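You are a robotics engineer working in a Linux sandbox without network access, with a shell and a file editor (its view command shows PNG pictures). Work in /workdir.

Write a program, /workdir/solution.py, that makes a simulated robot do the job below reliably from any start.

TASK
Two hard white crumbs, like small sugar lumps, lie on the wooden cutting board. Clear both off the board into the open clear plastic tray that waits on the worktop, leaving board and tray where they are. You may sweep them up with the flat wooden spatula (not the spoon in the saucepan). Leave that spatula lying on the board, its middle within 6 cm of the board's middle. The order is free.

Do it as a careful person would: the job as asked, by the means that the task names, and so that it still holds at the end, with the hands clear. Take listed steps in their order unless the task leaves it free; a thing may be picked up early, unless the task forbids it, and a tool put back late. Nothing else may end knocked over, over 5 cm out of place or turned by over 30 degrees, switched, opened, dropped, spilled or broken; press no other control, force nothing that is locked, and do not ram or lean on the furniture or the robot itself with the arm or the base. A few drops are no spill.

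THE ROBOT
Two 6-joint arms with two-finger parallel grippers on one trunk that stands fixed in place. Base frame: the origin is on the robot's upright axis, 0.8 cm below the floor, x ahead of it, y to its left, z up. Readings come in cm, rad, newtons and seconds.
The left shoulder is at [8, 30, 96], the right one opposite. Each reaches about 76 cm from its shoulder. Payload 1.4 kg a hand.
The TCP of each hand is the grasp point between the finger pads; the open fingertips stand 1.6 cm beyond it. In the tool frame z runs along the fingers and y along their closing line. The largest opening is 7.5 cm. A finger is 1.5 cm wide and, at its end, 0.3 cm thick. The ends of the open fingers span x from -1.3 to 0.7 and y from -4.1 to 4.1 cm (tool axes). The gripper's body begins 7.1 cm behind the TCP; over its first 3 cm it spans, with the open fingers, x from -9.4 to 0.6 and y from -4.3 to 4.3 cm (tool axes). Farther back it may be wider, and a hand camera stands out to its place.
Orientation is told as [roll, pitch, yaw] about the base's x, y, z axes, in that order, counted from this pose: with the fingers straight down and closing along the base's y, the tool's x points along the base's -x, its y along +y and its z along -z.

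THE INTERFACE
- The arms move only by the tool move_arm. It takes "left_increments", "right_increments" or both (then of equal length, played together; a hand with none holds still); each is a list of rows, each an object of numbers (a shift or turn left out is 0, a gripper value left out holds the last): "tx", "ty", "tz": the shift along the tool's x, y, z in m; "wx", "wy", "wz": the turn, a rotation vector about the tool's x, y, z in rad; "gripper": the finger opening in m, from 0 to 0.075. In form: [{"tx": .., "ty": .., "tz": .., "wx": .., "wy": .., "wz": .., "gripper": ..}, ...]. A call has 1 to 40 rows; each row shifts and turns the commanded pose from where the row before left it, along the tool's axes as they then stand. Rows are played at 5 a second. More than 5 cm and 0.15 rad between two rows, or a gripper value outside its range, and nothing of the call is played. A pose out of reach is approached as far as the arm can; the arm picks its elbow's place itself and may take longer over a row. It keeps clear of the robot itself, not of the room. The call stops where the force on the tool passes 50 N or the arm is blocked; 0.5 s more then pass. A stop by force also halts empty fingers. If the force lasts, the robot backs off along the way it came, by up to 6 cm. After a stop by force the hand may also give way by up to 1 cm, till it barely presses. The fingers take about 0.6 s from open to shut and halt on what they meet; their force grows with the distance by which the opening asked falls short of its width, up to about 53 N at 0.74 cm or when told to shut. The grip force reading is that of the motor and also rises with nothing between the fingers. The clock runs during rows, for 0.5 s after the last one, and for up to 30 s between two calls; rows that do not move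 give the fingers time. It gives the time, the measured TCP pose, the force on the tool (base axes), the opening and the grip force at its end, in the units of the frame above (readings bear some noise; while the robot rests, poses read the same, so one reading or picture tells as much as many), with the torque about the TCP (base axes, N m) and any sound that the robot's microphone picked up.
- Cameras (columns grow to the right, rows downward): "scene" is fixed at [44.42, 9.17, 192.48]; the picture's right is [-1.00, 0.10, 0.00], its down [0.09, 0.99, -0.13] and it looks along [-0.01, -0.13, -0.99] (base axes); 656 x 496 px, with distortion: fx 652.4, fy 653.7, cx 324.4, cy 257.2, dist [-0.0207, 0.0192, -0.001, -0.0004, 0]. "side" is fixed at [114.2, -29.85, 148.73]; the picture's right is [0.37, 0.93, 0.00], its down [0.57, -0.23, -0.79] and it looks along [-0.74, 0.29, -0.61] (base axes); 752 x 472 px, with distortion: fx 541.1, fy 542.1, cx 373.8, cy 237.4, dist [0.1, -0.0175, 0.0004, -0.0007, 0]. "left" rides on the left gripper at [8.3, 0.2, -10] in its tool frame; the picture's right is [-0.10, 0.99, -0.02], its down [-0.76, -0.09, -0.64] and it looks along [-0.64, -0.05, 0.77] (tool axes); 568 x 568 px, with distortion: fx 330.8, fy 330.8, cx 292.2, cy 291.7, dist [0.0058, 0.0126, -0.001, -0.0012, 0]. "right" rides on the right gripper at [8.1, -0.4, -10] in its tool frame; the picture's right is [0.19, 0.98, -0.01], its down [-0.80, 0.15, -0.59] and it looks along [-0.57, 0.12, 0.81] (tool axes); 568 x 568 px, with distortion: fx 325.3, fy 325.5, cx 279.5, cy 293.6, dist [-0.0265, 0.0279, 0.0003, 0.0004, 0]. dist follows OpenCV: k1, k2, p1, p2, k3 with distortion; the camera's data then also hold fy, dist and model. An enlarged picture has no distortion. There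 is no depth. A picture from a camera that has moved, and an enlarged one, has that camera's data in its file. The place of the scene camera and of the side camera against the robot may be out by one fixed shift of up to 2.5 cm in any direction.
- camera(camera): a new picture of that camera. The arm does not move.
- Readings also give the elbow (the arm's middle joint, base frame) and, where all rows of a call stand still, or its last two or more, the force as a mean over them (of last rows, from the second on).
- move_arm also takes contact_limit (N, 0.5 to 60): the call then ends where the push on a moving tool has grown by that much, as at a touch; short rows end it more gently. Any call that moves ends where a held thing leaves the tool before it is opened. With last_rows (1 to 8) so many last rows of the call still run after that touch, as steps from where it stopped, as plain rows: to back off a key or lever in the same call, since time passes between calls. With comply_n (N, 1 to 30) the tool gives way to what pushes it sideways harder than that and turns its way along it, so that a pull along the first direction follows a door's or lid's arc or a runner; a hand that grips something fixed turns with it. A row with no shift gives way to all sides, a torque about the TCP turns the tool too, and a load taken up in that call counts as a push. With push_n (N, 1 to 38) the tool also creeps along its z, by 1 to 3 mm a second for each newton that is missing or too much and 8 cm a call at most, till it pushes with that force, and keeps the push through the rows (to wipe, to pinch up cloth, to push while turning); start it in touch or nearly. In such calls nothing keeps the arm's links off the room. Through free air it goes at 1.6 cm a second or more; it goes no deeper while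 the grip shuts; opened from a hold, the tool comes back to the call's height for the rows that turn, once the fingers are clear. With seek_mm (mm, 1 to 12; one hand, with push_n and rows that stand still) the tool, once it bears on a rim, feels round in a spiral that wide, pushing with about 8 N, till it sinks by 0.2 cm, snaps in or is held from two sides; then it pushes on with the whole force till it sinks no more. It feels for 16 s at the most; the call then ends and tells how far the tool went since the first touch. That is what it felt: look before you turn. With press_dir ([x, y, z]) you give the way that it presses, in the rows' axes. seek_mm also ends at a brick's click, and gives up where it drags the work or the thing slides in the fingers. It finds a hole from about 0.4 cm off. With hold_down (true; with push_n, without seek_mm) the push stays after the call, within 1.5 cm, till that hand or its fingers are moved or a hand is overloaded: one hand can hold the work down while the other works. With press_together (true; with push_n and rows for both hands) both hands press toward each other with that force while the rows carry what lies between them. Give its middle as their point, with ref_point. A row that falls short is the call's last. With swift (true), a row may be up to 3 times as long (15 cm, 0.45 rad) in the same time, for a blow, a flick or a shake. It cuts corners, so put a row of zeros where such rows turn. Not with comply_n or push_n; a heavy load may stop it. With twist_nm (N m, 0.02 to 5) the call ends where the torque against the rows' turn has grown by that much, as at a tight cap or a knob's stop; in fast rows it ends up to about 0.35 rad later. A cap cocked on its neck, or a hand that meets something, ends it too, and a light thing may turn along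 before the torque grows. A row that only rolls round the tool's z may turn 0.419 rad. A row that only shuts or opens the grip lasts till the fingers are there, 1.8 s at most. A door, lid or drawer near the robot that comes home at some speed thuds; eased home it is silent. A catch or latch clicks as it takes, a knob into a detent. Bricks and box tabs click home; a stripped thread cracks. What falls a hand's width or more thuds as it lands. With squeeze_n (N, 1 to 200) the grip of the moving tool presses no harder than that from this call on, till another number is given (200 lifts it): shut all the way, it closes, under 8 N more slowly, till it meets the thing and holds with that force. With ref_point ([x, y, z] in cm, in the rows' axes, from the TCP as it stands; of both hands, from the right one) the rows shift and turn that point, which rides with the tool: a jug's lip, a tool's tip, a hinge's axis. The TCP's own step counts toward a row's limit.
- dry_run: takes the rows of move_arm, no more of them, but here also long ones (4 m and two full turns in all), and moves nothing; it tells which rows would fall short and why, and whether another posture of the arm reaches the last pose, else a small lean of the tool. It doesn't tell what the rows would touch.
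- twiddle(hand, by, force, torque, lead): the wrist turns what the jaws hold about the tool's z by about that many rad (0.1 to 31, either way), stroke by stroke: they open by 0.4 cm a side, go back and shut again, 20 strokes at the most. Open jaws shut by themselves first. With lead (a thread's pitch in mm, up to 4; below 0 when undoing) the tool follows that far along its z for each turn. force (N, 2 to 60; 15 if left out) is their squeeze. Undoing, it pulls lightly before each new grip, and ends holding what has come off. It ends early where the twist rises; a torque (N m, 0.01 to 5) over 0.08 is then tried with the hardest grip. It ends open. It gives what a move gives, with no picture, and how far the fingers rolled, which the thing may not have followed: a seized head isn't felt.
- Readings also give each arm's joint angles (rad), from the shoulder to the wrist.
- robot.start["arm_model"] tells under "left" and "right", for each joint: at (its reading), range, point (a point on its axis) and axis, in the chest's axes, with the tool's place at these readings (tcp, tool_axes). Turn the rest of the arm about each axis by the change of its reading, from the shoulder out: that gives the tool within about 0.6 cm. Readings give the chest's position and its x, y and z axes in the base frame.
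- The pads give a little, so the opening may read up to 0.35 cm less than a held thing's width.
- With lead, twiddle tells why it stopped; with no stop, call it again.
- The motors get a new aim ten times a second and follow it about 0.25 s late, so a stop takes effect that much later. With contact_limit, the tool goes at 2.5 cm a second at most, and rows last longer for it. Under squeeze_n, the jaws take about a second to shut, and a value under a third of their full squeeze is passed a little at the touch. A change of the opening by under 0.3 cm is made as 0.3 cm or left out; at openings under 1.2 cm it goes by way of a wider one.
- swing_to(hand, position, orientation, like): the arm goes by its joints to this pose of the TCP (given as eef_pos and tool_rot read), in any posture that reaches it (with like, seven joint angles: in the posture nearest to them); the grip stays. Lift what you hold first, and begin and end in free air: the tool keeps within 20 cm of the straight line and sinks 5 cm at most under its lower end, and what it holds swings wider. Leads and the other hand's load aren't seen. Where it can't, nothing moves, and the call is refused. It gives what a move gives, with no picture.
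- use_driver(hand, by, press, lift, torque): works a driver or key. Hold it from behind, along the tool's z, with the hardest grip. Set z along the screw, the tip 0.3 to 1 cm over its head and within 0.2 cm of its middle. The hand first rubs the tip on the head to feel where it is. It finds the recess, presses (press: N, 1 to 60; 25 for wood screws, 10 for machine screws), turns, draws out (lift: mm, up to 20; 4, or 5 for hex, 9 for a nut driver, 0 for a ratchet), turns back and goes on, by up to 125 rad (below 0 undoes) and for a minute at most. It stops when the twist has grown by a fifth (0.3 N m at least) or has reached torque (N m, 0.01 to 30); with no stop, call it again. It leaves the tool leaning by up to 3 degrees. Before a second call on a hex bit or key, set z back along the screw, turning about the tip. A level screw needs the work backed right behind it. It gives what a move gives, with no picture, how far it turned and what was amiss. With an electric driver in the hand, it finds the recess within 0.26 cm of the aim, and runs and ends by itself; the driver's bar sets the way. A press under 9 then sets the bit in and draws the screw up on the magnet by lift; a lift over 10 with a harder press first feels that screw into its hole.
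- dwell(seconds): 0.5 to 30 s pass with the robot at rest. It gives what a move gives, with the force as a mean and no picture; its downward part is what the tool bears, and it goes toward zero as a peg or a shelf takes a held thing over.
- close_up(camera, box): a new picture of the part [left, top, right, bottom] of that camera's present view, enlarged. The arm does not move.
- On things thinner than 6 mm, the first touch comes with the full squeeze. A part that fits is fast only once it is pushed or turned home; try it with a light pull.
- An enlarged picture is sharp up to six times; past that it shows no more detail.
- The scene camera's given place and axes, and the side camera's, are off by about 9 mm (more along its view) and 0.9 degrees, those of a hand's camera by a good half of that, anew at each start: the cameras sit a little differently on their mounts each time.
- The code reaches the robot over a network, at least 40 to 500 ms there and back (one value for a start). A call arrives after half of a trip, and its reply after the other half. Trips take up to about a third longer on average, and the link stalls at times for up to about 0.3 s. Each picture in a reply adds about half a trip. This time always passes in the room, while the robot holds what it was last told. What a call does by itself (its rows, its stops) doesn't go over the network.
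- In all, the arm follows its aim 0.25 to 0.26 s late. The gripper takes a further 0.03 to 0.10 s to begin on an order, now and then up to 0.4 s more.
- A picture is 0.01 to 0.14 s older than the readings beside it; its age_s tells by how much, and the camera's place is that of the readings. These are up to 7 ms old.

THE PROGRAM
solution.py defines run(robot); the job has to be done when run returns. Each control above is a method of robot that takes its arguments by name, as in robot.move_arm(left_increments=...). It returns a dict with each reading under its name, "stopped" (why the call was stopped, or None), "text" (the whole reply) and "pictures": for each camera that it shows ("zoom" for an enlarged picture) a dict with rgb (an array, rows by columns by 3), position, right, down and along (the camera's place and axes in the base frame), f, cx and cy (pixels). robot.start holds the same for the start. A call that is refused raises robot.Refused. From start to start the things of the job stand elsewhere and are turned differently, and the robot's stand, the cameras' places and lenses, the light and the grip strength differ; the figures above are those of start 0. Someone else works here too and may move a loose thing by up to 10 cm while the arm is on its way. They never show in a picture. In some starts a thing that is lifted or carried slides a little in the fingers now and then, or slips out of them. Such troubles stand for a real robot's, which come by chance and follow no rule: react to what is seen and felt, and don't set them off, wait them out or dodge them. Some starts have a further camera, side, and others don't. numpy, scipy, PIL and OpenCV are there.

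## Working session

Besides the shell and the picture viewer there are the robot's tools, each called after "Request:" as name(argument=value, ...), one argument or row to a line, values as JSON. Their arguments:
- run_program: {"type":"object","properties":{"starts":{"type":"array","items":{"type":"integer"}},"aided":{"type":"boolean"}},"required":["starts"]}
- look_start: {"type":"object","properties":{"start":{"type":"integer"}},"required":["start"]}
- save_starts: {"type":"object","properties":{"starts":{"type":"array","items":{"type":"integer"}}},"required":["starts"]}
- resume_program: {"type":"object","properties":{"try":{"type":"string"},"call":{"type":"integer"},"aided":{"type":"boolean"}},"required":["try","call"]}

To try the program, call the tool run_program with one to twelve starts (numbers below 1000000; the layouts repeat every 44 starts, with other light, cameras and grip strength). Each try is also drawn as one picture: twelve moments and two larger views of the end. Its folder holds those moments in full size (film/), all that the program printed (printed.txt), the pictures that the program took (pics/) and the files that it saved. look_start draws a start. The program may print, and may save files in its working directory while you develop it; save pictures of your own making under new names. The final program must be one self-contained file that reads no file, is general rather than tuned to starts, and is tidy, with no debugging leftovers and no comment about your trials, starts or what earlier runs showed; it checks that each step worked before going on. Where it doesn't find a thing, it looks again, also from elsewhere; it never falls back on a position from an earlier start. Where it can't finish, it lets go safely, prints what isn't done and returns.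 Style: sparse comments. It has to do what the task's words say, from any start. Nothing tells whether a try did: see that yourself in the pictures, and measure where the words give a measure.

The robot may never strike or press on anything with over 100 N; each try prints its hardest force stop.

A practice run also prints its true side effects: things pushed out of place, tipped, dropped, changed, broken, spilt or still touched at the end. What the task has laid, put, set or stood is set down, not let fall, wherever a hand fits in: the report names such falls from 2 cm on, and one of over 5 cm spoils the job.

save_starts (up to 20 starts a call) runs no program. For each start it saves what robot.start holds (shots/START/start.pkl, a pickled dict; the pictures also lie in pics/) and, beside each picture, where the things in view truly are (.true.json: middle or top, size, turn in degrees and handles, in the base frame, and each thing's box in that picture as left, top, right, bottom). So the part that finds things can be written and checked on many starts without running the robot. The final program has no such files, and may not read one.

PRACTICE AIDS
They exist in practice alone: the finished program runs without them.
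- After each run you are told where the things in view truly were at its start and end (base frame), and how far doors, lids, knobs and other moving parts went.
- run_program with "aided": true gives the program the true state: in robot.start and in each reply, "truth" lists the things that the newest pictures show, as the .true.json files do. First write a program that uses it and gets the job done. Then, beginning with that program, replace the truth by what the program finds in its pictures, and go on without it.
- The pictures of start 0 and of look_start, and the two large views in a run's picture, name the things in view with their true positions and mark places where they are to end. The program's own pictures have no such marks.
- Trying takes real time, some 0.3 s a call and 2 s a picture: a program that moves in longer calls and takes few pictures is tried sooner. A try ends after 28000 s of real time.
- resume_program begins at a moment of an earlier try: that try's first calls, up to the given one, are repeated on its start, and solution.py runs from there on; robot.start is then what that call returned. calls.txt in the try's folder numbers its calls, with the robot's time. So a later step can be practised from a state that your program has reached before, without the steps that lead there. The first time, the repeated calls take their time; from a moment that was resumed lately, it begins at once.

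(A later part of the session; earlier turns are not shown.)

```bash
cd /workdir && ls . src dev runs && wc -l src/*.py && cat src/a_geom.py src/b_view.py
```

```text
.:
dev
pics
runs
shots
solution.py
src
start0

dev:
ba.py
ba2.py
build.sh
collect.py
kin.py
lay.py
m1.png
m2.png
main.py
mock.py
mont.py
reg.py
study.py
t1.py
t2.py
t3.py
t4.py
t5.py
t6.py
t7.py
t8.py
tab.py
tail.py
tile.py
v.png
vis.py

runs:
004_start10
005_start10
005_start11
005_start12
006_start10
007_start0
007_start10
007_start15
007_start2
007_start8
007_start9
008_start0
008_start10
008_start15
008_start9
009_start179
009_start185
009_start212
010_start176
010_start178
010_start181
010_start189
010_start193
010_start198
010_start204
010_start207
010_start211
010_start215
010_start217
010_start219

src:
a_geom.py
b_view.py
c_find.py
d_move.py
f_job.py
g_run.py
  168 src/a_geom.py
  247 src/b_view.py
  207 src/c_find.py
  204 src/d_move.py
  100 src/f_job.py
   16 src/g_run.py
  942 total
"""Clear two crumbs from a cutting board into a tray and leave the spatula on the board.

The arms and cameras are calibrated on the grain of the board. After that the program
repeats one cycle: look, choose the next step, plan it by sampling, do it, check it.
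Lengths are in cm and angles in rad.
"""
import itertools
from dataclasses import dataclass
from functools import cached_property

import cv2
import numpy as np
from scipy.spatial import ConvexHull
from scipy.spatial.transform import Rotation

SIDES = ("left", "right")
SHOULDER = {"left": np.array([6.0, 30.0, 96.0]), "right": np.array([6.0, -30.0, 96.0])}
SHOULDER_OFFSET, UPPER_ARM, WRIST_LINK = 2.0, 26.4, 7.39
FOREARM, ELBOW_BEND = np.hypot(6, 24.5), np.arctan2(6, 24.5)
WRIST_TO_TCP = np.array([4.39, 0.0, 16.65])
JOINT_MIN = np.array([-2.58, -1.535, ELBOW_BEND + 0.15, -1.535, -1.535, -2.059])
JOINT_MAX = np.array([2.58, 2.059, 3.05, 1.535, 1.535, 2.059])
FOLDED = np.array([0.0, -0.45, 1.4, 1.32, 0.0, 0.0])
# Sections of a finger in the tool frame: z, least x, greatest x, thickness.
FINGER = np.array([[1.6, -0.9, 0.5, 0.3], [0.5, -1.8, 0.6, 0.5], [-0.6, -2.8, 0.7, 0.8],
                   [-1.6, -3.8, 0.8, 1.2], [-2.6, -4.8, 0.9, 1.6], [-3.6, -7.0, 1.0, 2.2],
                   [-4.6, -9.2, 1.0, 2.8]])
UP = np.array([0.0, 0.0, 1.0])
RANDOM = np.random.default_rng(0)


class Setback(Exception):
    """A step did not work, so the scene has to be looked at again."""


# ---------------------------------------------------------------- geometry

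def turn(axis, angle):
    angle = np.asarray(angle, float)
    i, j = (axis + 1) % 3, (axis + 2) % 3
    rot = np.zeros(angle.shape + (3, 3))
    rot[..., axis, axis] = 1
    rot[..., i, i] = rot[..., j, j] = np.cos(angle)
    rot[..., j, i] = np.sin(angle)
    rot[..., i, j] = -rot[..., j, i]
    return rot


def rx(angle):
    return turn(0, angle)


def ry(angle):
    return turn(1, angle)


def rz(angle):
    return turn(2, angle)


def apply(rot, vector):
    return np.einsum("...ij,...j->...i", rot, vector)


def norm(vector):
    return np.linalg.norm(vector, axis=-1)


def xyz(x, y, z=0.0):
    return np.stack(np.broadcast_arrays(x, y, z), -1).astype(float)


def bearing(vector):
    return np.arctan2(vector[..., 1], vector[..., 0])


def pointing(heading, tilt, roll=0.0):
    """Tool axes with the fingers tilted from straight down toward a heading."""
    return rz(heading) @ ry(np.pi - tilt) @ rz(roll)


def plane_grid(middle, half, step):
    ticks = np.arange(-half, half + step / 2, step)
    return middle + xyz(*np.meshgrid(ticks, ticks))


@dataclass
class Box:
    """An upright box, given by the middle of its top."""
    top: np.ndarray
    yaw: float
    half: np.ndarray
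    height: float

    @property
    def foot(self):
        return self.top - UP * self.height

    def overhang(self, points):
        return np.abs((points - self.top) @ rz(self.yaw))[..., :2] - self.half

    def inset(self, points):
        return -self.overhang(points).max(-1)

    def distance(self, points):
        out = np.concatenate([self.overhang(points), points[..., 2:] - self.top[2]], -1)
        return norm(np.maximum(out, 0)) + np.minimum(out.max(-1), 0)

    def corners(self, margin=0.0):
        x, y = self.half + margin
        return self.top + xyz([x, -x, -x, x], [y, y, -y, -y]) @ rz(self.yaw).T


# ---------------------------------------------------------------- kinematics

def joint_angles(side, readings):
    q = readings[side + "_joint angles"]
    sign = 1 if side == "right" else -1
    return np.array([sign * q[0], q[1], q[3], q[4], sign * (q[5] - np.pi / 2), sign * q[6]])


def skeleton(side, q):
    """The elbow, both wrist joints and the TCP, and the tool's axes."""
    swing = rz(q[..., 0])
    pitch = np.cumsum(q[..., 1:4], -1) - [0, ELBOW_BEND, 0]
    links = xyz(np.sin(pitch), 0, np.cos(pitch)) * [[UPPER_ARM], [FOREARM], [WRIST_LINK]]
    chain = np.cumsum(links, -2) + [SHOULDER_OFFSET, 0, 0]
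    chain = SHOULDER[side] + apply(swing[..., None, :, :], chain)
    rot = swing @ ry(pitch[..., 2]) @ rx(q[..., 4]) @ rz(q[..., 5])
    tcp = chain[..., 2, :] + rot @ WRIST_TO_TCP
    return np.concatenate([chain, tcp[..., None, :]], -2), rot


def forward(side, q):
    chain, rot = skeleton(side, q)
    return chain[..., 3, :], rot


def inverse(side, pos, rot):
    wrist = pos - rot @ WRIST_TO_TCP - SHOULDER[side]
    swing = bearing(wrist)
    local = rz(-swing) @ rot
    pitch = np.arctan2(local[..., 0, 2], local[..., 2, 2]) % (2 * np.pi)
    out = norm(wrist[..., :2]) - SHOULDER_OFFSET - WRIST_LINK * np.sin(pitch)
    up = wrist[..., 2] - WRIST_LINK * np.cos(pitch)
    cosine = (out ** 2 + up ** 2 - UPPER_ARM ** 2 - FOREARM ** 2) / (2 * UPPER_ARM * FOREARM)
    bend = np.arccos(np.clip(cosine, -1, 1))
    lift = np.arctan2(out, up) - np.arctan2(np.sin(bend), UPPER_ARM / FOREARM + np.cos(bend))
    elbow = bend + ELBOW_BEND
    return np.stack([swing, lift, elbow, pitch - lift - elbow,
                     np.arcsin(np.clip(-local[..., 1, 2], -1, 1)),
                     np.arctan2(local[..., 1, 0], local[..., 1, 1])], -1)


def arm_parts(side, q, gap):
    """Convex point sets that together cover an arm."""
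    chain, rot = skeleton(side, q)
    z, back, front, thick = FINGER.T
    hand = [np.vstack([xyz(x, sign * (gap / 2 + y), z) for x in (back, front) for y in (0, thick)])
            for sign in (-1, 1)]
    hand.append(np.array(list(itertools.product((-9.4, 1), (-6, 6), (-4.6, -9)))))
    hand.append(np.array(list(itertools.product((-8, 10.5), (-2.5, 2.5), (-9.5, -13)))))
    ball = 5.5 * np.vstack([np.eye(3), -np.eye(3)])
    joints = [SHOULDER[side], *chain[:3], chain[2] + 6 * rot[:, 2]]
    links = [np.vstack([a + ball, b + ball]) for a, b in itertools.pairwise(joints)]
    return [chain[3] + part @ rot.T for part in hand] + links


# ---------------------------------------------------------------- pictures

def blur(image, sigma):
    return cv2.GaussianBlur(image, (0, 0), sigma)


def peaks(image, radius, least):
    """Rows and columns of the local maxima, highest first."""
    highest = cv2.dilate(image, np.ones((2 * radius + 1,) * 2, np.uint8))
    rows, columns = np.nonzero((image == highest) & (image > least))
    order = np.argsort(-image[rows, columns])
    return rows[order], columns[order]


class View:
    """A picture with the model of its camera."""

    def __init__(self, camera, picture, readings):
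        self.camera = camera
        self.rgb = np.ascontiguousarray(picture["rgb"], np.uint8)
        self.log = np.log(self.rgb + np.float32(12))
        self.focal = np.array([picture["f"], picture.get("fy", picture["f"])], float)
        self.centre = np.array([picture["cx"], picture["cy"]], float)
        self.distortion = np.array(picture.get("dist", np.zeros(5)), float)
        axes = np.column_stack([picture["right"], picture["down"], picture["along"]])
        self.pos = np.array(picture["position"], float)
        self.rot = Rotation.from_matrix(axes).as_matrix()
        self.joints = {side: joint_angles(side, readings) for side in SIDES}
        self.gaps = {side: readings[side + "_finger_gap"] for side in SIDES}
        pos, rot = self.carrier(0)
        self.mount = (self.pos - pos) @ rot, rot.T @ self.rot
        self.blurs = {}
        self.play = np.zeros(6)
        self.offset = np.zeros(6)
        self.points = self.pixels = self.free = None
        self.mask_arms({side: 0 for side in SIDES}, 22)

    def carrier(self, offset):
        if self.camera in SIDES:
            return forward(self.camera, self.joints[self.camera] + offset)
        return np.zeros(3), np.eye(3)

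    def place(self, error):
        """Correct the pose by errors of the joints and the mount, in standard deviations."""
        spread = 1 if self.camera in SIDES else 4
        self.offset = 0.03 * error[:6] + 0.003 * self.play
        pos, rot = self.carrier(self.offset)
        shift = self.mount[1] @ (spread * error[6:9] * [0.3, 0.3, 0.7])
        tilt = Rotation.from_rotvec(spread * 0.006 * error[9:]).as_matrix()
        self.pos = pos + rot @ (self.mount[0] + shift)
        self.rot = rot @ self.mount[1] @ tilt

    def mask_arms(self, offsets, margin):
        free = np.ones(self.rgb.shape[:2], np.uint8)
        for side in SIDES:
            for part in arm_parts(side, self.joints[side] + offsets[side], self.gaps[side]):
                if ((part - self.pos) @ self.rot[:, 2]).min() > 1:
                    pixels = self.project(part).clip(-9000, 9000).astype(np.int32)
                    cv2.fillConvexPoly(free, cv2.convexHull(pixels), 0)
        self.free = cv2.erode(free, np.ones((2 * margin + 1,) * 2, np.uint8)).astype(np.float32)

    def project(self, points):
        local = (points - self.pos) @ self.rot
        depth = np.maximum(local[..., 2], 0.1)
        x, y = local[..., 0] / depth, local[..., 1] / depth
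        k1, k2, p1, p2 = self.distortion[:4]
        r = np.minimum(x * x + y * y, 2.5)
        gain = 1 + r * (k1 + k2 * r) + 2 * (p1 * y + p2 * x).clip(-0.1, 0.1)
        return np.stack([x * gain + p2 * r, y * gain + p1 * r], -1) * self.focal + self.centre

    def hit(self, pixels, height):
        """Where the rays through these pixels meet a level plane."""
        unit = ((pixels - self.centre) / self.focal).reshape(-1, 1, 2)
        rays = xyz(*cv2.undistortPoints(unit, np.eye(3), self.distortion)[:, 0].T, 1) @ self.rot.T
        return self.pos + rays * (height - self.pos[2]) / np.minimum(rays[:, 2:], -1e-3)

    def sample(self, image, points):
        """The values of an image at points in space, and whether each one is in view."""
        pixels = self.project(points).astype(np.float32).reshape(-1, points.shape[-2], 2)
        values = cv2.remap(image, pixels, None, cv2.INTER_LINEAR, borderMode=cv2.BORDER_REPLICATE)
        seen = cv2.remap(self.free, pixels, None, cv2.INTER_NEAREST)
        shape = points.shape[:-1]
        return values.reshape(shape + image.shape[2:]), seen.reshape(shape)

    def blurred(self, sigma):
        level = int(np.clip(round(2 * np.log2(sigma)), -1, 4))
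        if level not in self.blurs:
            self.blurs[level] = blur(self.log, 2 ** (level / 2))
        return self.blurs[level]

    def steepness(self, points):
        return (self.pos[2] - points[..., 2]) / norm(self.pos - points)

    def spots(self, height):
        """For each pixel, how much it looks like a pale crumb on calm wood at this height."""
        size = self.rgb.shape[1::-1]
        x, y = np.meshgrid(*[(np.arange(n) - c) / f
                             for n, c, f in zip(size, self.centre, self.focal)])
        nearness = xyz(x, y, 1) @ self.rot[2] / (height - self.pos[2])
        levels = np.round(4 * np.log(np.maximum(nearness, 1e-4) * self.focal[0] / 4))
        radius = np.hypot(*np.mgrid[-11:12, -11:12])
        ring = ((radius > 6.5) & (radius < 11)).astype(np.float32)
        ring /= ring.sum()
        result = np.zeros(size[::-1], np.float32)
        for level in np.unique(levels[(nearness > 1 / 160) & (levels > -3) & (levels < 10)]):
            zoom = np.exp(-level / 4)
            small = cv2.resize(self.rgb, None, fx=zoom, fy=zoom, interpolation=cv2.INTER_AREA)
            log = blur(np.log(small + np.float32(25)), 0.6)
            ground = np.log(cv2.medianBlur(small, 19) + np.float32(25))
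            paler = blur(((log - ground)[..., 1:].max(-1) / 0.4).clip(0, 1), 1.8)
            grey = log[..., 1:].mean(-1)
            unrest = cv2.filter2D(grey ** 2, -1, ring) - cv2.filter2D(grey, -1, ring) ** 2
            warm = ((ground[..., 0] - ground[..., 1] + 0.04) / 0.06).clip(0, 1)
            lit = ((ground[..., 0] - np.log(65)) / 0.3).clip(0, 1)
            response = paler * warm * lit / (1 + unrest / 0.015)
            result = np.where(levels == level, cv2.resize(response, size), result)
        return (result * self.free).astype(np.float32)


# ---------------------------------------------------------------- calibration

class Chart:
    """A map of the board's grain, against which arms and cameras are calibrated."""
    HALF, STEP, PATCH = 36, 0.1, 20

    def __init__(self, middle, first):
        self.middle = middle.copy()
        self.errors = {camera: np.zeros(12) for camera in (*SIDES, "scene", "side")}
        self.warp = np.zeros(9)
        self.settled = False
        self.marks = plane_grid(middle, 9, 1.8).reshape(-1, 3)
        self.views = [first]
        self.grain = self.cover = self.agreement = None
        first.points = self.marks[::5]
        first.pixels = first.project(first.points)
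        self.redraw()

    def grid(self):
        return plane_grid(self.middle, self.HALF, self.STEP)

    def grain_of(self, view):
        log, seen = view.sample(view.log[..., :2].mean(-1), self.grid())
        return (blur(log, 0.8) - blur(log, 3.5)).clip(-0.04, 0.04) * seen, seen

    def redraw(self):
        total = weights = squares = square_weights = 1e-9
        for view in self.views:
            grain, seen = self.grain_of(view)
            weight = seen * float(view.steepness(self.middle)) ** 2
            total, weights = total + weight * grain, weights + weight
            squares, square_weights = squares + (weight * grain) ** 2, square_weights + weight ** 2
        self.cover = weights > 1e-3
        self.grain = total / weights * self.cover
        possible = squares * (weights ** 2 / square_weights - 1)
        self.agreement = blur(total ** 2 - squares, 5) / (blur(possible, 5) + 1e-6)

    def warped(self, points):
        offset = (points - self.middle)[:, :2]
        offset = offset + offset @ (0.15 * self.warp[:4].reshape(2, 2))
        offset /= 1 + offset @ (0.005 * self.warp[4:6, None])
        return self.middle + xyz(*offset.T) + 5 * self.warp[6:]

    def match(self, view, search, tolerance):
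        """Find patches of the grain in a view, within `search` of where they are expected."""
        grain, seen = self.grain_of(view)
        reach, size = round(search / self.STEP), 2 * self.PATCH + 1
        grain = np.pad(grain, reach)
        cells = np.round(((self.marks - self.middle)[:, :2] + self.HALF) / self.STEP).astype(int)
        pairs = []
        for cell in cells[(cells > self.PATCH).all(1) & (cells < len(seen) - size).all(1)]:
            x, y = cell - self.PATCH
            patch = np.s_[y:y + size, x:x + size]
            if not self.cover[patch].all() or (search < 1 and not seen[patch].all()):
                continue
            window = grain[y:y + size + 2 * reach, x:x + size + 2 * reach]
            fit = cv2.matchTemplate(window, self.grain[patch], cv2.TM_CCOEFF_NORMED)
            _, best, _, (u, v) = cv2.minMaxLoc(fit)
            if best > 0.3 and 0 < min(u, v) and max(u, v) < 2 * reach:
                fine = [(a - c) / (2 * (a - 2 * b + c) - 1e-9)
                        for a, b, c in (fit[v, u - 1:u + 2], fit[v - 1:v + 2, u])]
                pairs.append([cell, cell + np.add((u, v), fine) - reach])
        if len(pairs) < 14:
            return False
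        there, here = (np.array(pairs) * self.STEP - self.HALF).swapaxes(0, 1).copy()
        _, agree = cv2.findHomography(there, here, cv2.RANSAC, tolerance)
        keep = np.flatnonzero(agree)
        if len(keep) < 14:
            return False
        view.points = self.middle + xyz(*there[keep].T)
        view.pixels = view.project(self.middle + xyz(*here[keep].T))
        return True

    def misfit(self, view):
        view.place(self.errors[view.camera])
        return (view.project(self.warped(view.points)) - view.pixels).ravel() / 0.6

    def solve(self, views):
        """Gauss-Newton over the errors of the cameras, the play of each view and the map."""
        shared = [] if self.settled else [self.warp]
        blocks = shared + list(self.errors.values()) + [view.play for view in views]
        ends = np.cumsum([len(block) for block in blocks])
        index = {id(b): np.arange(end - len(b), end) for b, end in zip(blocks, ends)}
        for _ in range(3):
            normal, slope = np.eye(ends[-1]), np.concatenate(blocks)
            for view in views:
                own = shared + [self.errors[view.camera], view.play]
                misfit, rows = self.misfit(view), []
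                for block in own:
                    for k in range(len(block)):
                        block[k] += 1e-4
                        rows.append((self.misfit(view) - misfit) / 1e-4)
                        block[k] -= 1e-4
                rows, where = np.array(rows), np.concatenate([index[id(b)] for b in own])
                normal[np.ix_(where, where)] += rows @ rows.T
                slope[where] += rows @ misfit
            step = np.linalg.solve(normal, slope)
            for block in blocks:
                block -= step[index[id(block)]]
        for view in views:
            view.place(self.errors[view.camera])
            view.points = self.warped(view.points)
        if not self.settled:
            self.marks = self.warped(self.marks)
            self.middle[2] = self.marks[0, 2]
            self.warp[:] = 0
            self.redraw()

    def add(self, view):
        """Place a view as well as can be; tells whether it was matched to the grain."""
        known = sum(other.camera == view.camera for other in self.views)
        view.place(self.errors[view.camera])
        matched = self.match(view, 2.5 if known > 2 else 9, 0.3)
        if matched:
            self.views.append(view)
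            group = [v for v in self.views if v.camera == view.camera or not self.settled]
            self.solve(group)
            if self.match(view, 0.6, 0.08):
                self.solve(group)
            matched = norm(view.play) < 7 and self.misfit(view).std() < 3
            if not matched:
                self.views.pop()
                self.solve(group[:-1])
                view.play[:] = 0
                view.place(self.errors[view.camera])
        return matched
```

```bash
cd /workdir && cat src/c_find.py src/d_move.py
```

```text
# ---------------------------------------------------------------- finding things

BLUER = np.float32([-0.7, 0, 1])
BLADE_HALF_WIDTH, BLADE_START, HANDLE_RADIUS = 0.0965, 0.315, 0.55


@dataclass
class Spatula:
    """Its x axis runs from the handle to the blade."""
    middle: np.ndarray
    rot: np.ndarray
    length: float

    def shape(self):
        handle = xyz(np.linspace(-0.5, 0.5, 17), 0)
        x, y = np.meshgrid([BLADE_START, 0.41, 0.5], [-BLADE_HALF_WIDTH, BLADE_HALF_WIDTH])
        return self.length * np.vstack([handle, xyz(x.ravel(), y.ravel())])

    def points(self):
        return self.middle + self.shape() @ self.rot.T


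def segments(corners):
    """The edges between successive corners; the inside is on their left."""
    return np.stack([corners, np.roll(corners, -1, -2)], -2)


def rectangle(half_x, half_y, z, bevel):
    x = [half_x, half_x, half_x - bevel, 0 * half_x, bevel - half_x, -half_x]
    y = [0 * half_y, half_y - bevel, half_y, half_y, half_y, half_y - bevel]
    x, y = np.stack(x + [-v for v in x], -1), np.stack(y + [-v for v in y], -1)
    return segments(xyz(x, y, np.asarray(z)[..., None]))


# Outlines take rows of x, y, z, yaw and their own measures. They give edges in their own frame.

def board_outline(values):
    half_x, half_y, thickness = values[:, 4:].T
    return np.concatenate([rectangle(half_x, half_y, z, 1.2) for z in (-0.1, -thickness)], 1)


def tray_outline(values):
    return rectangle(values[:, 4], values[:, 5], 0.0, 1.4)


def crumb_outline(values):
    return segments(values[:, 4, None, None] * xyz([1, -1, -1, 1], [1, 1, -1, -1]))


def spatula_outline(values):
    x = np.array([-0.5, -0.41, -0.25, -0.1, 0.06, 0.22, BLADE_START, 0.41, 0.5])
    y = np.array([0.02, 0.021, 0.018, 0.018, 0.018, 0.018, 0.095, BLADE_HALF_WIDTH, 0.095])
    edges = segments(xyz(np.r_[x, x[::-1]], np.r_[-y, y[::-1]]))
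    return apply(ry(values[:, 5, None, None]), values[:, 4, None, None, None] * edges)


def contrast(step, tint):
    size = norm(step) if tint is None else np.maximum(step @ tint, 0)
    return size / (size + 0.1)


def outline_score(views, outline, values, width, tint=None):
    """The mean contrast across an outline's edges, for each row of values."""
    edges = values[:, None, None, :3] + apply(rz(values[:, 3, None, None]), outline(values))
    along = np.linspace(0.15, 0.85, 5)[:, None]
    total, weights = 0.1, 0.5
    for view in views:
        middles = edges.mean(2)
        across = np.cross(view.pos - middles, edges[:, :, 1] - edges[:, :, 0])
        across *= width / norm(across)[..., None]
        points = edges[:, :, :1] + along * (edges[:, :, 1:] - edges[:, :, :1])
        points = np.stack([points + across[:, :, None], points - across[:, :, None]], 1)
        sigma = 0.6 * width * view.focal[0] / norm(view.pos - values[0, :3])
        colours, seen = view.sample(view.blurred(sigma), points.reshape(len(values), -1, 3))
        colours = colours.reshape(points.shape).mean(3)
        weight = seen.reshape(points.shape[:-1]).min((1, 3)) * view.steepness(middles)
        total = total + weight * contrast(colours[:, 0] - colours[:, 1], tint)
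        weights = weights + weight
    return np.sqrt(total / weights).mean(1) ** 2


def fit_outline(views, outline, start, spread, tint=None):
    """Refine an outline's values by the cross-entropy method; gives its score and values."""
    start, spread = np.array(start, float), np.array(spread, float)
    mean, cover = np.zeros(len(start)), np.eye(len(start))
    for width in np.repeat([0.3, 0.2, 0.12], 4):
        trials = RANDOM.multivariate_normal(mean, cover, 160)
        scores = outline_score(views, outline, start + spread * trials, width, tint)
        best = trials[np.argsort(0.002 * (trials ** 2).sum(1) - scores)[:16]]
        mean, cover = best.mean(0), 0.25 * cover + 0.75 * np.cov(best.T)
    values = start + spread * mean
    return outline_score(views, outline, values[None], 0.15, tint)[0], values


def search_outline(views, outline, middle, half, measures, yaws, weight, tint=None):
    """The likeliest places and turns of an outline in a level square."""
    step, ways = 0.3, np.arange(24) * np.pi / 12
    grid = plane_grid(middle, half, step / 2)
    total, weights = 0.1, 0.5
    for view in views:
        log, seen = view.sample(view.log, grid)
        by_y, by_x = (3.5 * g[::2, ::2] for g in np.gradient(blur(log, 1.2), axis=(0, 1)))
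        seen = (seen * view.steepness(grid))[::2, ::2].astype(np.float32)
        steps = [by_y * float(np.cos(way)) - by_x * float(np.sin(way)) for way in ways]
        total, weights = total + seen * [contrast(s, tint) for s in steps], weights + seen
    maps = total / weights
    maps -= 0.4 * (np.roll(maps, 6, 0) + np.roll(maps, -6, 0))
    maps = np.array([cv2.dilate(m, np.ones((3, 3))) for m in maps.clip(0)])
    size, border = maps.shape[1], 70
    maps = np.pad(maps, ((0, 0), (border, border), (border, border)))
    edges = outline(np.array([[0, 0, 0, 0, *measures]], float))[0]
    scores = np.zeros((len(yaws), size, size), np.float32)
    for score, yaw in zip(scores, yaws):
        for a, b in edges @ rz(yaw).T:
            way = round(bearing(b - a) * 12 / np.pi) % 24
            cells = np.round((a + np.outer([0.2, 0.5, 0.8], b - a)) / step).astype(int) + border
            score += np.sqrt(sum(maps[way, y:y + size, x:x + size] for x, y, _ in cells))
    grid = grid[::2, ::2]
    rows, columns = peaks(scores.max(0) * weight(grid).astype(np.float32), 4, 0)
    return [[*grid[r, c], yaws[scores[:, r, c].argmax()], *measures]
            for r, c in zip(rows[:6], columns[:6])]


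def warmth(views, points):
    """The share of the views in which each point has the warm colour of wood."""
    total, weights = 0, 0.01
    for view in views:
        log, seen = view.sample(view.blurred(1), points)
        total = total + seen * (log @ [1, -0.5, -0.5] > 0.12) * (log[..., 0] > np.log(55))
        weights = weights + seen
    return total / weights


def find_board(chart):
    agreement = chart.agreement[::4, ::4].clip(0, 0.7) - 0.3
    offsets, half = plane_grid(np.zeros(3), 20, 0.4), np.array([16.0, 11.0])
    yaws = np.arange(0, np.pi, 0.04)
    kernels = [Box(np.zeros(3), yaw, half, 0).inset(offsets) > 0 for yaw in yaws]
    fits = np.array([cv2.filter2D(agreement, -1, k / k.sum(), borderType=cv2.BORDER_CONSTANT)
                     for k in kernels])
    if fits.max() < 0:
        raise Setback("the board was not found")
    index, row, column = np.unravel_index(fits.argmax(), fits.shape)
    start = [*chart.grid()[4 * row, 4 * column], yaws[index], *half, 2.2]
    fits = [fit_outline(chart.views, board_outline, start, [1, 1, 0, 0.04, 0.7, 0.5, 0.1])
            for _ in range(2)]
    values = max(fits, key=lambda fit: fit[0])[1]
    return Box(values[:3], values[3], values[4:6], values[6])


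def fit_tray(views, start):
    return fit_outline(views, tray_outline, start, [0.6, 0.6, 0.4, 0.07, 0.4, 0.25], BLUER)


def find_tray(views, board):
    def beside_board(grid):
        return (board.inset(grid) < -2.5) * blur(warmth(views, grid - 6 * UP), 20).clip(0, 0.4)

    starts = search_outline(views, tray_outline, board.foot + 6 * UP, 45, [8, 4.45],
                            np.arange(0, np.pi, 0.08), beside_board, BLUER)
    return max((fit_tray(views, start) for start in starts[:3]), key=lambda fit: fit[0])


def fit_spatula(views, start, pitch=0.002):
    spread = [0.6, 0.6, 0.15 + 5 * pitch, 0.03, 0.8, pitch]
    return fit_outline(views, spatula_outline, start, spread)


def find_spatula(views, board):
    def on_wood(grid):
        return blur(warmth(views, grid), 8).clip(0, 0.7)

    fits = []
    for surface, half in ((board.foot, 45), (board.top, 18)):
        starts = search_outline(views, spatula_outline, surface + HANDLE_RADIUS * UP, half,
                                [1.86 * board.half[0], 0], np.arange(0, 2 * np.pi, 0.04), on_wood)
        fits += [fit_spatula(views, start) for start in starts[:3]]
    return max(fits, key=lambda fit: fit[0])


def guess_crumbs(views):
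    """A point on the board between the crumbs, from views that are not yet calibrated."""
    found = []
    for view in views:
        spots = view.spots(91)
        rows, columns = (index[:10] for index in peaks(spots, 7, 0.08))
        if len(rows) > 1:
            found.append((view, np.column_stack([columns, rows]), spots[rows, columns]))
    best, middle = 0.0, None
    for height in np.arange(78, 104, 0.5):
        pairs = []
        for view, pixels, scores in found:
            points = view.hit(pixels, height)
            a, b = np.nonzero(1 - np.eye(len(points)))
            centres, spans = (points[a] + points[b]) / 2, points[a] - points[b]
            away = np.min([norm(centres - shoulder) for shoulder in SHOULDER.values()], 0)
            sound = (abs(norm(spans) - 13) < 10) & (abs(away - 58) < 30)
            pairs.append((centres, spans, sound * np.sqrt(scores[a] * scores[b])))
        centres, spans, _ = (np.concatenate(column) for column in zip(*pairs))
        support = sum((s * np.exp(-(norm(centres[:, None] - c) / 7) ** 2
                                  - (norm(spans[:, None] - d) / 2.2) ** 2)).max(1)
                      for c, d, s in pairs) * np.exp(-((height - 91) / 40) ** 2)
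        if support.max() > best:
            best, middle = support.max(), centres[support.argmax()] - 0.8 * UP
    return best, middle


# ---------------------------------------------------------------- moving

LOW_CLUTTER, TALL_CLUTTER, HEADROOM = 7.0, 27.0, 60.0
NO_LOAD = np.zeros((0, 3))


class Link:
    """The robot, with its newest readings."""

    def __init__(self, robot):
        self.robot = robot
        self.readings = dict(robot.start)

    def call(self, name, **arguments):
        reply = getattr(self.robot, name)(**arguments)
        self.readings.update(reply)
        return reply

    def picture(self, camera, box=None):
        if box is None:
            picture = self.call("camera", camera=camera)["pictures"][camera]
        else:
            picture = self.call("close_up", camera=camera, box=box)["pictures"]["zoom"]
        return View(camera, picture, self.readings)


class Arm:
    """One arm. Its joint angles are the read ones plus the calibrated offset."""

    def __init__(self, link, side):
        self.link, self.side, self.shoulder = link, side, SHOULDER[side]
        self.command = joint_angles(side, link.readings)
        self.home = self.command[0]
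        self.offset = np.zeros(6)
        self.load = NO_LOAD

    @property
    def q(self):
        return joint_angles(self.side, self.link.readings) + self.offset

    @property
    def gap(self):
        return self.link.readings[self.side + "_finger_gap"]

    def pose(self, q=None):
        return forward(self.side, self.q if q is None else q)

    def reach(self, pos, rot):
        """The joint angles for poses, and the least angle that is left to a joint's limit."""
        q = inverse(self.side, pos, rot)
        spare = np.minimum(q - self.offset - JOINT_MIN, JOINT_MAX - q + self.offset)
        return q, spare.min(-1)

    def raised(self, pos, rot, height):
        """The joint angles above poses, drawn back where the arm would be too short."""
        pos = pos + np.multiply.outer(height, UP)
        back = (self.shoulder - pos) * [1, 1, 0]
        for _ in range(30):
            q = inverse(self.side, pos, rot)
            short = q[..., 2:3] - self.offset[2] < JOINT_MIN[2] + 0.06
            if not short.any():
                break
            pos = pos + 0.4 * short * back / norm(back)[..., None]
        return q

    def play(self, commands, pace=1.0, grip=None, wait=0, **options):
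        corners = np.clip([self.command, *commands], JOINT_MIN, JOINT_MAX)
        corners[0] = self.command
        path = np.vstack([np.linspace(a, b, 200) for a, b in itertools.pairwise(corners)])
        pos, rot = self.pose(path)
        turns = Rotation.from_matrix(rot[:-1].swapaxes(1, 2) @ rot[1:]).magnitude()
        effort = np.max([norm(np.diff(pos, axis=0)) / 4, turns / 0.12,
                         np.abs(np.diff(path, axis=0)).max(1) / 0.16], 0)
        effort = np.r_[0, np.cumsum(effort + 1e-9)] / pace
        count = np.arange(int(effort[-1] + 0.8 * min(effort[-1], 2)) + 1) + 1
        speed = np.minimum(1, 0.4 * np.minimum(count, count[::-1]))
        stops = np.cumsum(np.r_[0, speed, np.zeros(wait)]) * effort[-1] / speed.sum()
        pos, rot = self.pose(np.column_stack([np.interp(stops, effort, j) for j in path.T]))
        back = rot[:-1].swapaxes(1, 2)
        steps = np.hstack([apply(back, np.diff(pos, axis=0)) / 100,
                           Rotation.from_matrix(back @ rot[1:]).as_rotvec()])
        fingers = {} if grip is None else {"gripper": float(grip) / 100}
        rows = [dict(zip(("tx", "ty", "tz", "wx", "wy", "wz"), step), **fingers)
                for step in steps.tolist()]
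        self.command = corners[-1]
        for first in range(0, len(rows), 40):
            part = {self.side + "_increments": rows[first:first + 40]}
            stopped = self.link.call("move_arm", **part, **options)["stopped"]
            if stopped:
                self.command = self.q - self.offset
                raise Setback(f"the {self.side} arm was stopped: {stopped}")

    def go(self, *waypoints, **options):
        self.play([q - self.offset for q in waypoints], **options)

    def set_grip(self, opening, wait=2, **options):
        self.play([self.command], grip=opening, wait=wait, **options)

    def fold_at(self, heading):
        return np.r_[heading, FOLDED[1:]] + self.offset

    def anchor(self):
        """Give the present command as an absolute pose, so that increments start from it."""
        pos, rot = self.pose(self.command)
        angles = Rotation.from_matrix(rot @ ry(np.pi)).as_euler("xyz")
        self.link.call("swing_to", hand=self.side, position=pos.tolist(),
                       orientation=angles.tolist(),
                       like=self.link.readings[self.side + "_joint angles"])

    def rise(self):
        """From the starting pose, which may hang beside the worktop, to the folded one."""
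        pos, rot = self.pose()
        near = self.shoulder + rz(self.home) @ [22, 0, max(pos[2] - self.shoulder[2], 4)]
        self.go(*inverse(self.side, np.linspace(pos, near, 4), rot), self.fold_at(self.home),
                grip=0, squeeze_n=20)
        self.anchor()


class Space:
    """What one arm keeps clear of. Beyond the ground that is known, clutter is assumed."""

    def __init__(self, arm, other, worktop, ground, solids=(), tray=None, lying=NO_LOAD):
        self.arm, self.worktop, self.solids, self.tray = arm, worktop, solids, tray
        self.ground = ConvexHull(ground[:, :2]).equations
        self.lane = ConvexHull(np.vstack([ground, arm.shoulder])[:, :2]).equations
        chain = np.vstack([other.shoulder, skeleton(other.side, other.q)[0]])
        robot = np.vstack([chain, (chain[1:] + chain[:-1]) / 2, arm.shoulder + np.outer([-4, 6], UP)])
        self.balls = np.vstack([robot, lying])
        self.radii = np.r_[np.full(len(robot), 8.0), np.full(len(lying), 0.8)]

    def room(self, points):
        above = points[..., 2] - self.worktop
        flat = xyz(points[..., 0], points[..., 1], 1)
        near = norm((points - self.arm.shoulder)[..., :2]) - 25
        off_lane = np.minimum((flat @ self.lane.T).max(-1), near)
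        rooms = [above, np.maximum(HEADROOM - above, -near),
                 np.maximum(above - LOW_CLUTTER, 4.5 - (flat @ self.ground.T).max(-1)),
                 np.maximum(above - TALL_CLUTTER, 7 - off_lane)]
        rooms += [solid.distance(points) for solid in self.solids]
        if self.tray:
            wall = np.abs(self.tray.inset(points) - 0.3) - 0.8
            over = points[..., 2] - self.tray.top[2]
            rooms.append(np.hypot(wall.clip(0), over.clip(0)))
        squares = (points ** 2).sum(-1)[..., None] + (self.balls ** 2).sum(1)
        rooms.append((np.sqrt(abs(squares - 2 * points @ self.balls.T)) - self.radii).min(-1))
        return np.min(rooms, 0)

    def clearance(self, q, gap, load=NO_LOAD):
        """The least room around hand and load; fingertips and load may rest on a surface."""
        z, back, front, thick = FINGER.T
        fingers = [xyz(x, sign * (gap / 2 + thick), z) for x in (back, front) for sign in (-1, 1)]
        plate = list(itertools.product((-9.4, -6, -2.5, 1), (-4.4, 0, 4.4), [-5.6]))
        bulk = np.array([[9, 0, -11.1, 1.6], [5, 0, -11.3, 0.9], [1.5, 0, -11.3, 0.9],
                         [-4.4, 0, -11, 3], [-4.4, 0, -17, 3.5], [-4.4, 0, -23, 4]])
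        hand = np.vstack([*fingers, plate, bulk[:, :3]])
        radii = np.r_[np.zeros(len(hand) - len(bulk)), bulk[:, 3]]
        pos, rot = self.arm.pose(q)
        pos, rot = pos[..., None, :], rot.swapaxes(-1, -2)
        lift = np.outer((0.6 * (hand[:, 2] + 1)).clip(0), UP)
        room = (self.room(pos + hand @ rot + lift) - radii).min(-1)
        if load.size:
            room = np.minimum(room, self.room(pos + load @ rot + UP).min(-1))
        return room

    def route(self, goal):
        """Waypoints from where the arm is to a goal, by a short way with room to spare."""
        arm = self.arm
        ends = np.array([arm.q, goal])
        least = min(0.6, self.clearance(ends, arm.gap, arm.load).min() - 0.1)
        for count, rise, scatter in ((60, 7, 0.0), (200, 16, 0.12), (500, 25, 0.35)):
            heights = RANDOM.uniform(0, rise, (count, 2))
            vias = arm.raised(*arm.pose(ends), heights)
            vias += RANDOM.uniform(0, 0.3, (count, 2, 1)) * (vias[:, ::-1] - vias)
            vias = np.clip(vias + RANDOM.normal(0, scatter, vias.shape),
                           JOINT_MIN + arm.offset, JOINT_MAX + arm.offset)
            stops = [ends[0], vias[:, 0], vias[:, 1], ends[1]]
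            path = np.concatenate([np.linspace(a, b, n, axis=1) for (a, b), n
                                   in zip(itertools.pairwise(stops), (10, 30, 10))], 1)
            room = self.clearance(path, arm.gap, arm.load)
            steps = norm(np.diff(arm.pose(path)[0], axis=1)) + 5 * norm(np.diff(path, axis=1))
            cost = (steps * (1 + (3 - room[:, 1:]).clip(0) ** 2)).sum(1)
            cost[room.min(1) < least] = np.inf
            if np.isfinite(cost.min()):
                return [*vias[cost.argmin()], goal]
        raise Setback(f"the {arm.side} arm has no free way")

    def viewpoint(self, mount, target, distance, roll):
        """Joint angles that show a target beside the fingers, with the wrist near a roll."""
        count, arm = 30000, self.arm
        slant = RANDOM.uniform(0, 1.2, count)
        away = distance * RANDOM.uniform(0.8, 1.7, count)
        heading = bearing(target - arm.shoulder) + RANDOM.normal(0, 0.7, count)
        sight = pointing(heading, slant, RANDOM.uniform(-2.6, 2.6, count))
        aim = Rotation.align_vectors([UP], [mount[1] @ [0, -0.3, 1]])[0].as_matrix()
        rot = sight @ aim
        q, spare = arm.reach(target - sight[:, :, 2] * away[:, None] - rot @ mount[0], rot)
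        cost = 20 * slant + abs(away - distance) + 10 * abs(q[:, 5] - roll) + 2 * abs(q[:, 4])
        q = q[spare > 0.1][np.argsort(cost[spare > 0.1])[:3000]]
        fit = (self.clearance(q, arm.gap) > 2) & (arm.pose(q)[0][:, 2] > self.worktop + 11)
        if not fit.any():
            raise Setback(f"the {arm.side} hand has no view")
        return q[fit.argmax()]
```

```bash
cd /workdir && cat src/f_job.py src/g_run.py dev/tail.py dev/build.sh dev/lay.py dev/mock.py
```

```text
# ---------------------------------------------------------------- the job

class Job:
    def __init__(self, robot):
        self.link = Link(robot)
        self.arms = [Arm(self.link, side) for side in SIDES]
        self.first_views = {camera: View(camera, picture, robot.start)
                            for camera, picture in robot.start["pictures"].items()}
        self.fixed = [camera for camera in ("scene", "side") if camera in self.first_views]
        self.active = None
        self.middle = self.chart = self.board = self.tray = self.spatula = None
        self.crumbs, self.views = [], []

    def space(self, arm):
        other = self.arms[arm is self.arms[0]]
        if not self.board:
            return Space(arm, other, self.middle[2] + 1, Box(self.middle, 0, np.full(2, 8), 0).corners())
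        if not (self.tray and self.spatula):
            return Space(arm, other, self.board.top[2], self.board.corners(1))
        ground = np.vstack([self.board.corners(), self.tray.corners(), self.spatula.points()])
        return Space(arm, other, self.board.foot[2], ground, [self.board], self.tray)

    def take_turn(self, arm):
        """Fold the arm that is out, unless it is this one, and face this one to the work."""
        if self.active is arm:
            return
        if self.active:
            out = self.active
            heading = bearing(self.middle - out.shoulder)
            out.go(*self.space(out).route(out.fold_at(heading)), out.fold_at(out.home))
            out.anchor()
        self.active = arm
        if arm:
            arm.go(arm.fold_at(bearing(self.middle - arm.shoulder)))

    def register(self, view):
        if self.chart:
            if self.chart.add(view) and view.camera in SIDES:
                self.arms[SIDES.index(view.camera)].offset = view.offset
            view.mask_arms({arm.side: arm.offset for arm in self.arms}, 8)
        self.views.append(view)
        return view

    def look(self, arm, target, roll, distance=38):
        self.take_turn(arm)
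        space = self.space(arm)
        goal = space.viewpoint(self.first_views[arm.side].mount, target, distance, roll)
        arm.go(*space.route(goal), wait=2)
        return self.register(self.link.picture(arm.side))

    def zoom(self, points):
        """Close-ups of some points from the fixed cameras."""
        views = []
        for camera in self.fixed:
            whole = self.first_views[camera]
            pixels, size = whole.project(points), np.array(whole.rgb.shape[1::-1])
            low, high = (pixels.min(0) - 25).clip(0, size), (pixels.max(0) + 25).clip(0, size)
            if (high - low).min() > 40:
                box = [int(v) for v in (*low, *high)]
                views.append(self.register(self.link.picture(camera, box)))
        return views

    def survey(self):
        views = [self.link.picture(camera) for camera in self.fixed]
        watched = views[0].hit(views[0].centre + views[0].focal * [0, 0.15], SHOULDER["left"][2] - 6)[0]
        for pan in (0, 0.6, -0.6):
            for arm in self.arms:
                arm.go(arm.fold_at(bearing(watched - arm.shoulder) + pan), wait=2)
                views.append(self.link.picture(arm.side))
                arm.go(arm.fold_at(arm.home))
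            support, self.middle = guess_crumbs(views)
            if support > 0.7:
                break
        near, far = sorted(self.arms, key=lambda arm: norm(arm.shoulder - self.middle))
        first = self.look(near, self.middle, 1.9)
        self.middle = guess_crumbs(views + [first])[1]
        self.chart = chart = Chart(self.middle, first)
        for roll in (0, -1.9):
            self.look(near, chart.middle, roll)
        self.board = find_board(chart)
        grid = plane_grid(self.board.top, 20, 2.2)
        chart.marks = grid[self.board.inset(grid) > 2.5]
        self.look(near, self.board.top, -1.9, 48)
        self.look(near, self.board.top, 0.8, 24)
        self.look(near, self.board.top, 1.9, 48)
        self.take_turn(None)
        self.zoom(self.board.corners())
        if norm(far.shoulder - self.middle) < 90:
            for target, roll, distance in ((chart.middle, 1.9, 44), (self.board.top, 0.3, 44), (chart.middle, -0.5, 24), (chart.middle, -1.9, 44)):
                self.look(far, target, roll, distance)
        for view in chart.views:
            chart.match(view, 0.6, 0.08)
        chart.solve(chart.views)
        chart.settled = True
        self.board = find_board(chart)
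        for view in views:
            view.place(chart.errors[view.camera])
        self.views = views + self.views


def run(robot):
    job = Job(robot)
    for arm in job.arms:
        arm.rise()
    job.survey()
    T = truth_of(robot.start)
    for name in ("food box", "wooden spatula"):
        t = np.array(T(name)[0]["centre"])
        for roll in (-1.9, 1.9):
            job.look(job.active or min(job.arms, key=lambda a: norm(a.shoulder - t)), t, roll, 36)
    job.take_turn(None)
    for name, r in (("food box", 10), ("wooden spatula", 16)):
        job.zoom(Box(np.array(T(name)[0]["centre"]), 0, np.full(2, r), 0).corners())
    b = T("board")[0]
    print("board", job.board.top - b["top"], np.degrees(job.board.yaw) - b["yaw"], job.board.half * 2 / b["size"])
    keep(job)


# ---- development recorder
import pickle, time, traceback, builtins
np.set_printoptions(suppress=True, precision=2, linewidth=200)
def print(*a):
    with open('log.txt', 'a') as f: f.write(' '.join(map(str, a)) + '\n')
def truth_of(r):
    t = r['truth']; t = t['things'] if isinstance(t, dict) else t
    return lambda n: [a for a in t if a['name'] == n]
CALLS = []
def _call(self, name, _f=Link.call, **a):
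    r = _f(self, name, **a); CALLS.append((name, a, r)); return r
Link.call = _call
def _play(self, commands, _f=Arm.play, **k):
    try: _f(self, commands, **k)
    finally:
        r = self.link.readings; q = self.q - self.offset
        print('  #%d %.0fs' % (len(CALLS), r['time_s']), self.side[0], self.pose()[0], 'dp', forward(self.side, q)[0] - forward(self.side, self.command)[0], 'dq', np.degrees(q - self.command).round(1), 'F', r[self.side + '_force'], 'gap', self.gap, r['stopped'] or '')
Arm.play = _play
def _add(self, v, _f=Chart.add):
    ok = _f(self, v); print('  #%d view' % len(CALLS), v.camera, ok, 0 if v.points is None else len(v.points), 'play %.1f' % norm(v.play), 'rms %.2f' % (self.misfit(v).std() if ok else 0), 'z %.2f' % self.middle[2]); return ok
Chart.add = _add
def _guess(views, _f=guess_crumbs):
    r = _f(views); print('guess', r); return r
guess_crumbs = _guess
def keep(job):
    strip = lambda v: {k: (x.astype(np.uint8) if k == 'free' else x) for k, x in v.__dict__.items() if k not in ('log', 'blurs')}
    pickle.dump(dict(views=[strip(v) for v in job.views], board=job.board.__dict__), open('views.pkl', 'wb'))
def run(robot, _f=run):
    t = time.time()
    try: _f(robot)
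    except Exception: print(traceback.format_exc()); builtins.print('CRASH')
    print('real time %.0f' % (time.time() - t))
    pickle.dump((robot.start, CALLS), open('calls.pkl', 'wb'))
#!/bin/sh
# build.sh [tail]: main.py = the program; solution.py = program + optional dev tail
cd /workdir; cat src/*.py > dev/main.py; cat dev/main.py $1 > solution.py
import json,glob,numpy as np
def layout(i):
    th={}
    for f in glob.glob(f'/workdir/shots/{i%44}/pics/*.true.json'):
        for t in json.load(open(f))['things']: th[(t['name'],tuple(t.get('centre',t.get('top'))))]=t
    return lambda n:[t for k,t in th.items() if k[0]==n]
from vis import *
from lay import layout
import copy,json,glob,os,runpy
class Mock:
    class Refused(Exception): pass
    def __init__(s,n):
        s.start=pickle.load(open(f'/workdir/shots/{n}/start.pkl','rb'))
        th={}
        for f in glob.glob(f'/workdir/shots/{n}/pics/*.true.json'):
            for t in json.load(open(f))['things']: th[(t['name'],tuple(t.get('centre',t.get('top'))))]=t
        s.start['truth']=list(th.values()); s.r=dict(s.start); s.calls=0
    def move_arm(s,left_increments=None,right_increments=None,**k):
        r=s.r=dict(s.r); s.calls+=1
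        for side,rows in (('left',left_increments),('right',right_increments)):
            if not rows: continue
            assert len(rows)<=40
            p=np.array(r[side+'_eef_pos']);R=rot_of(r[side+'_tool_rot'])
            for w in rows:
                t=np.array([w.get(a,0) for a in('tx','ty','tz')]);v=np.array([w.get(a,0) for a in('wx','wy','wz')])
                assert np.linalg.norm(t)<=.05 and np.linalg.norm(v)<=.15
                p=p+100*R@t;R=R@Rot.from_rotvec(v).as_matrix(); q,sl,m=ik(side,p,R)
                if sl<0 or m<0: print('UNREACHABLE call',s.calls,side,p.round(1),sl,m)
                if 'gripper' in w: r[side+'_finger_gap']=w['gripper']*100
            g=1 if side=='right' else -1
            r[side+'_eef_pos']=list(p); r[side+'_tool_rot']=list(Rot.from_matrix(R@DOWN).as_euler('xyz'))
            r[side+'_joint angles']=[g*q[0],q[1],0,q[2],q[3],g*q[4]+np.pi/2,g*q[5]]
        return r
    def camera(s,camera): return dict(pictures={camera:s.start['pictures'][camera]},truth=s.start['truth'])
    def close_up(s,camera,box): return dict(pictures={'zoom':s.start['pictures'][camera]},truth=s.start['truth'])
if __name__=='__main__':
    os.makedirs('/tmp/m',exist_ok=True); os.chdir('/tmp/m')
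    for n in sys.argv[1:]:
        m=Mock(int(n)); runpy.run_path('/workdir/solution.py')['run'](m); print(n,'ok',m.calls)
```

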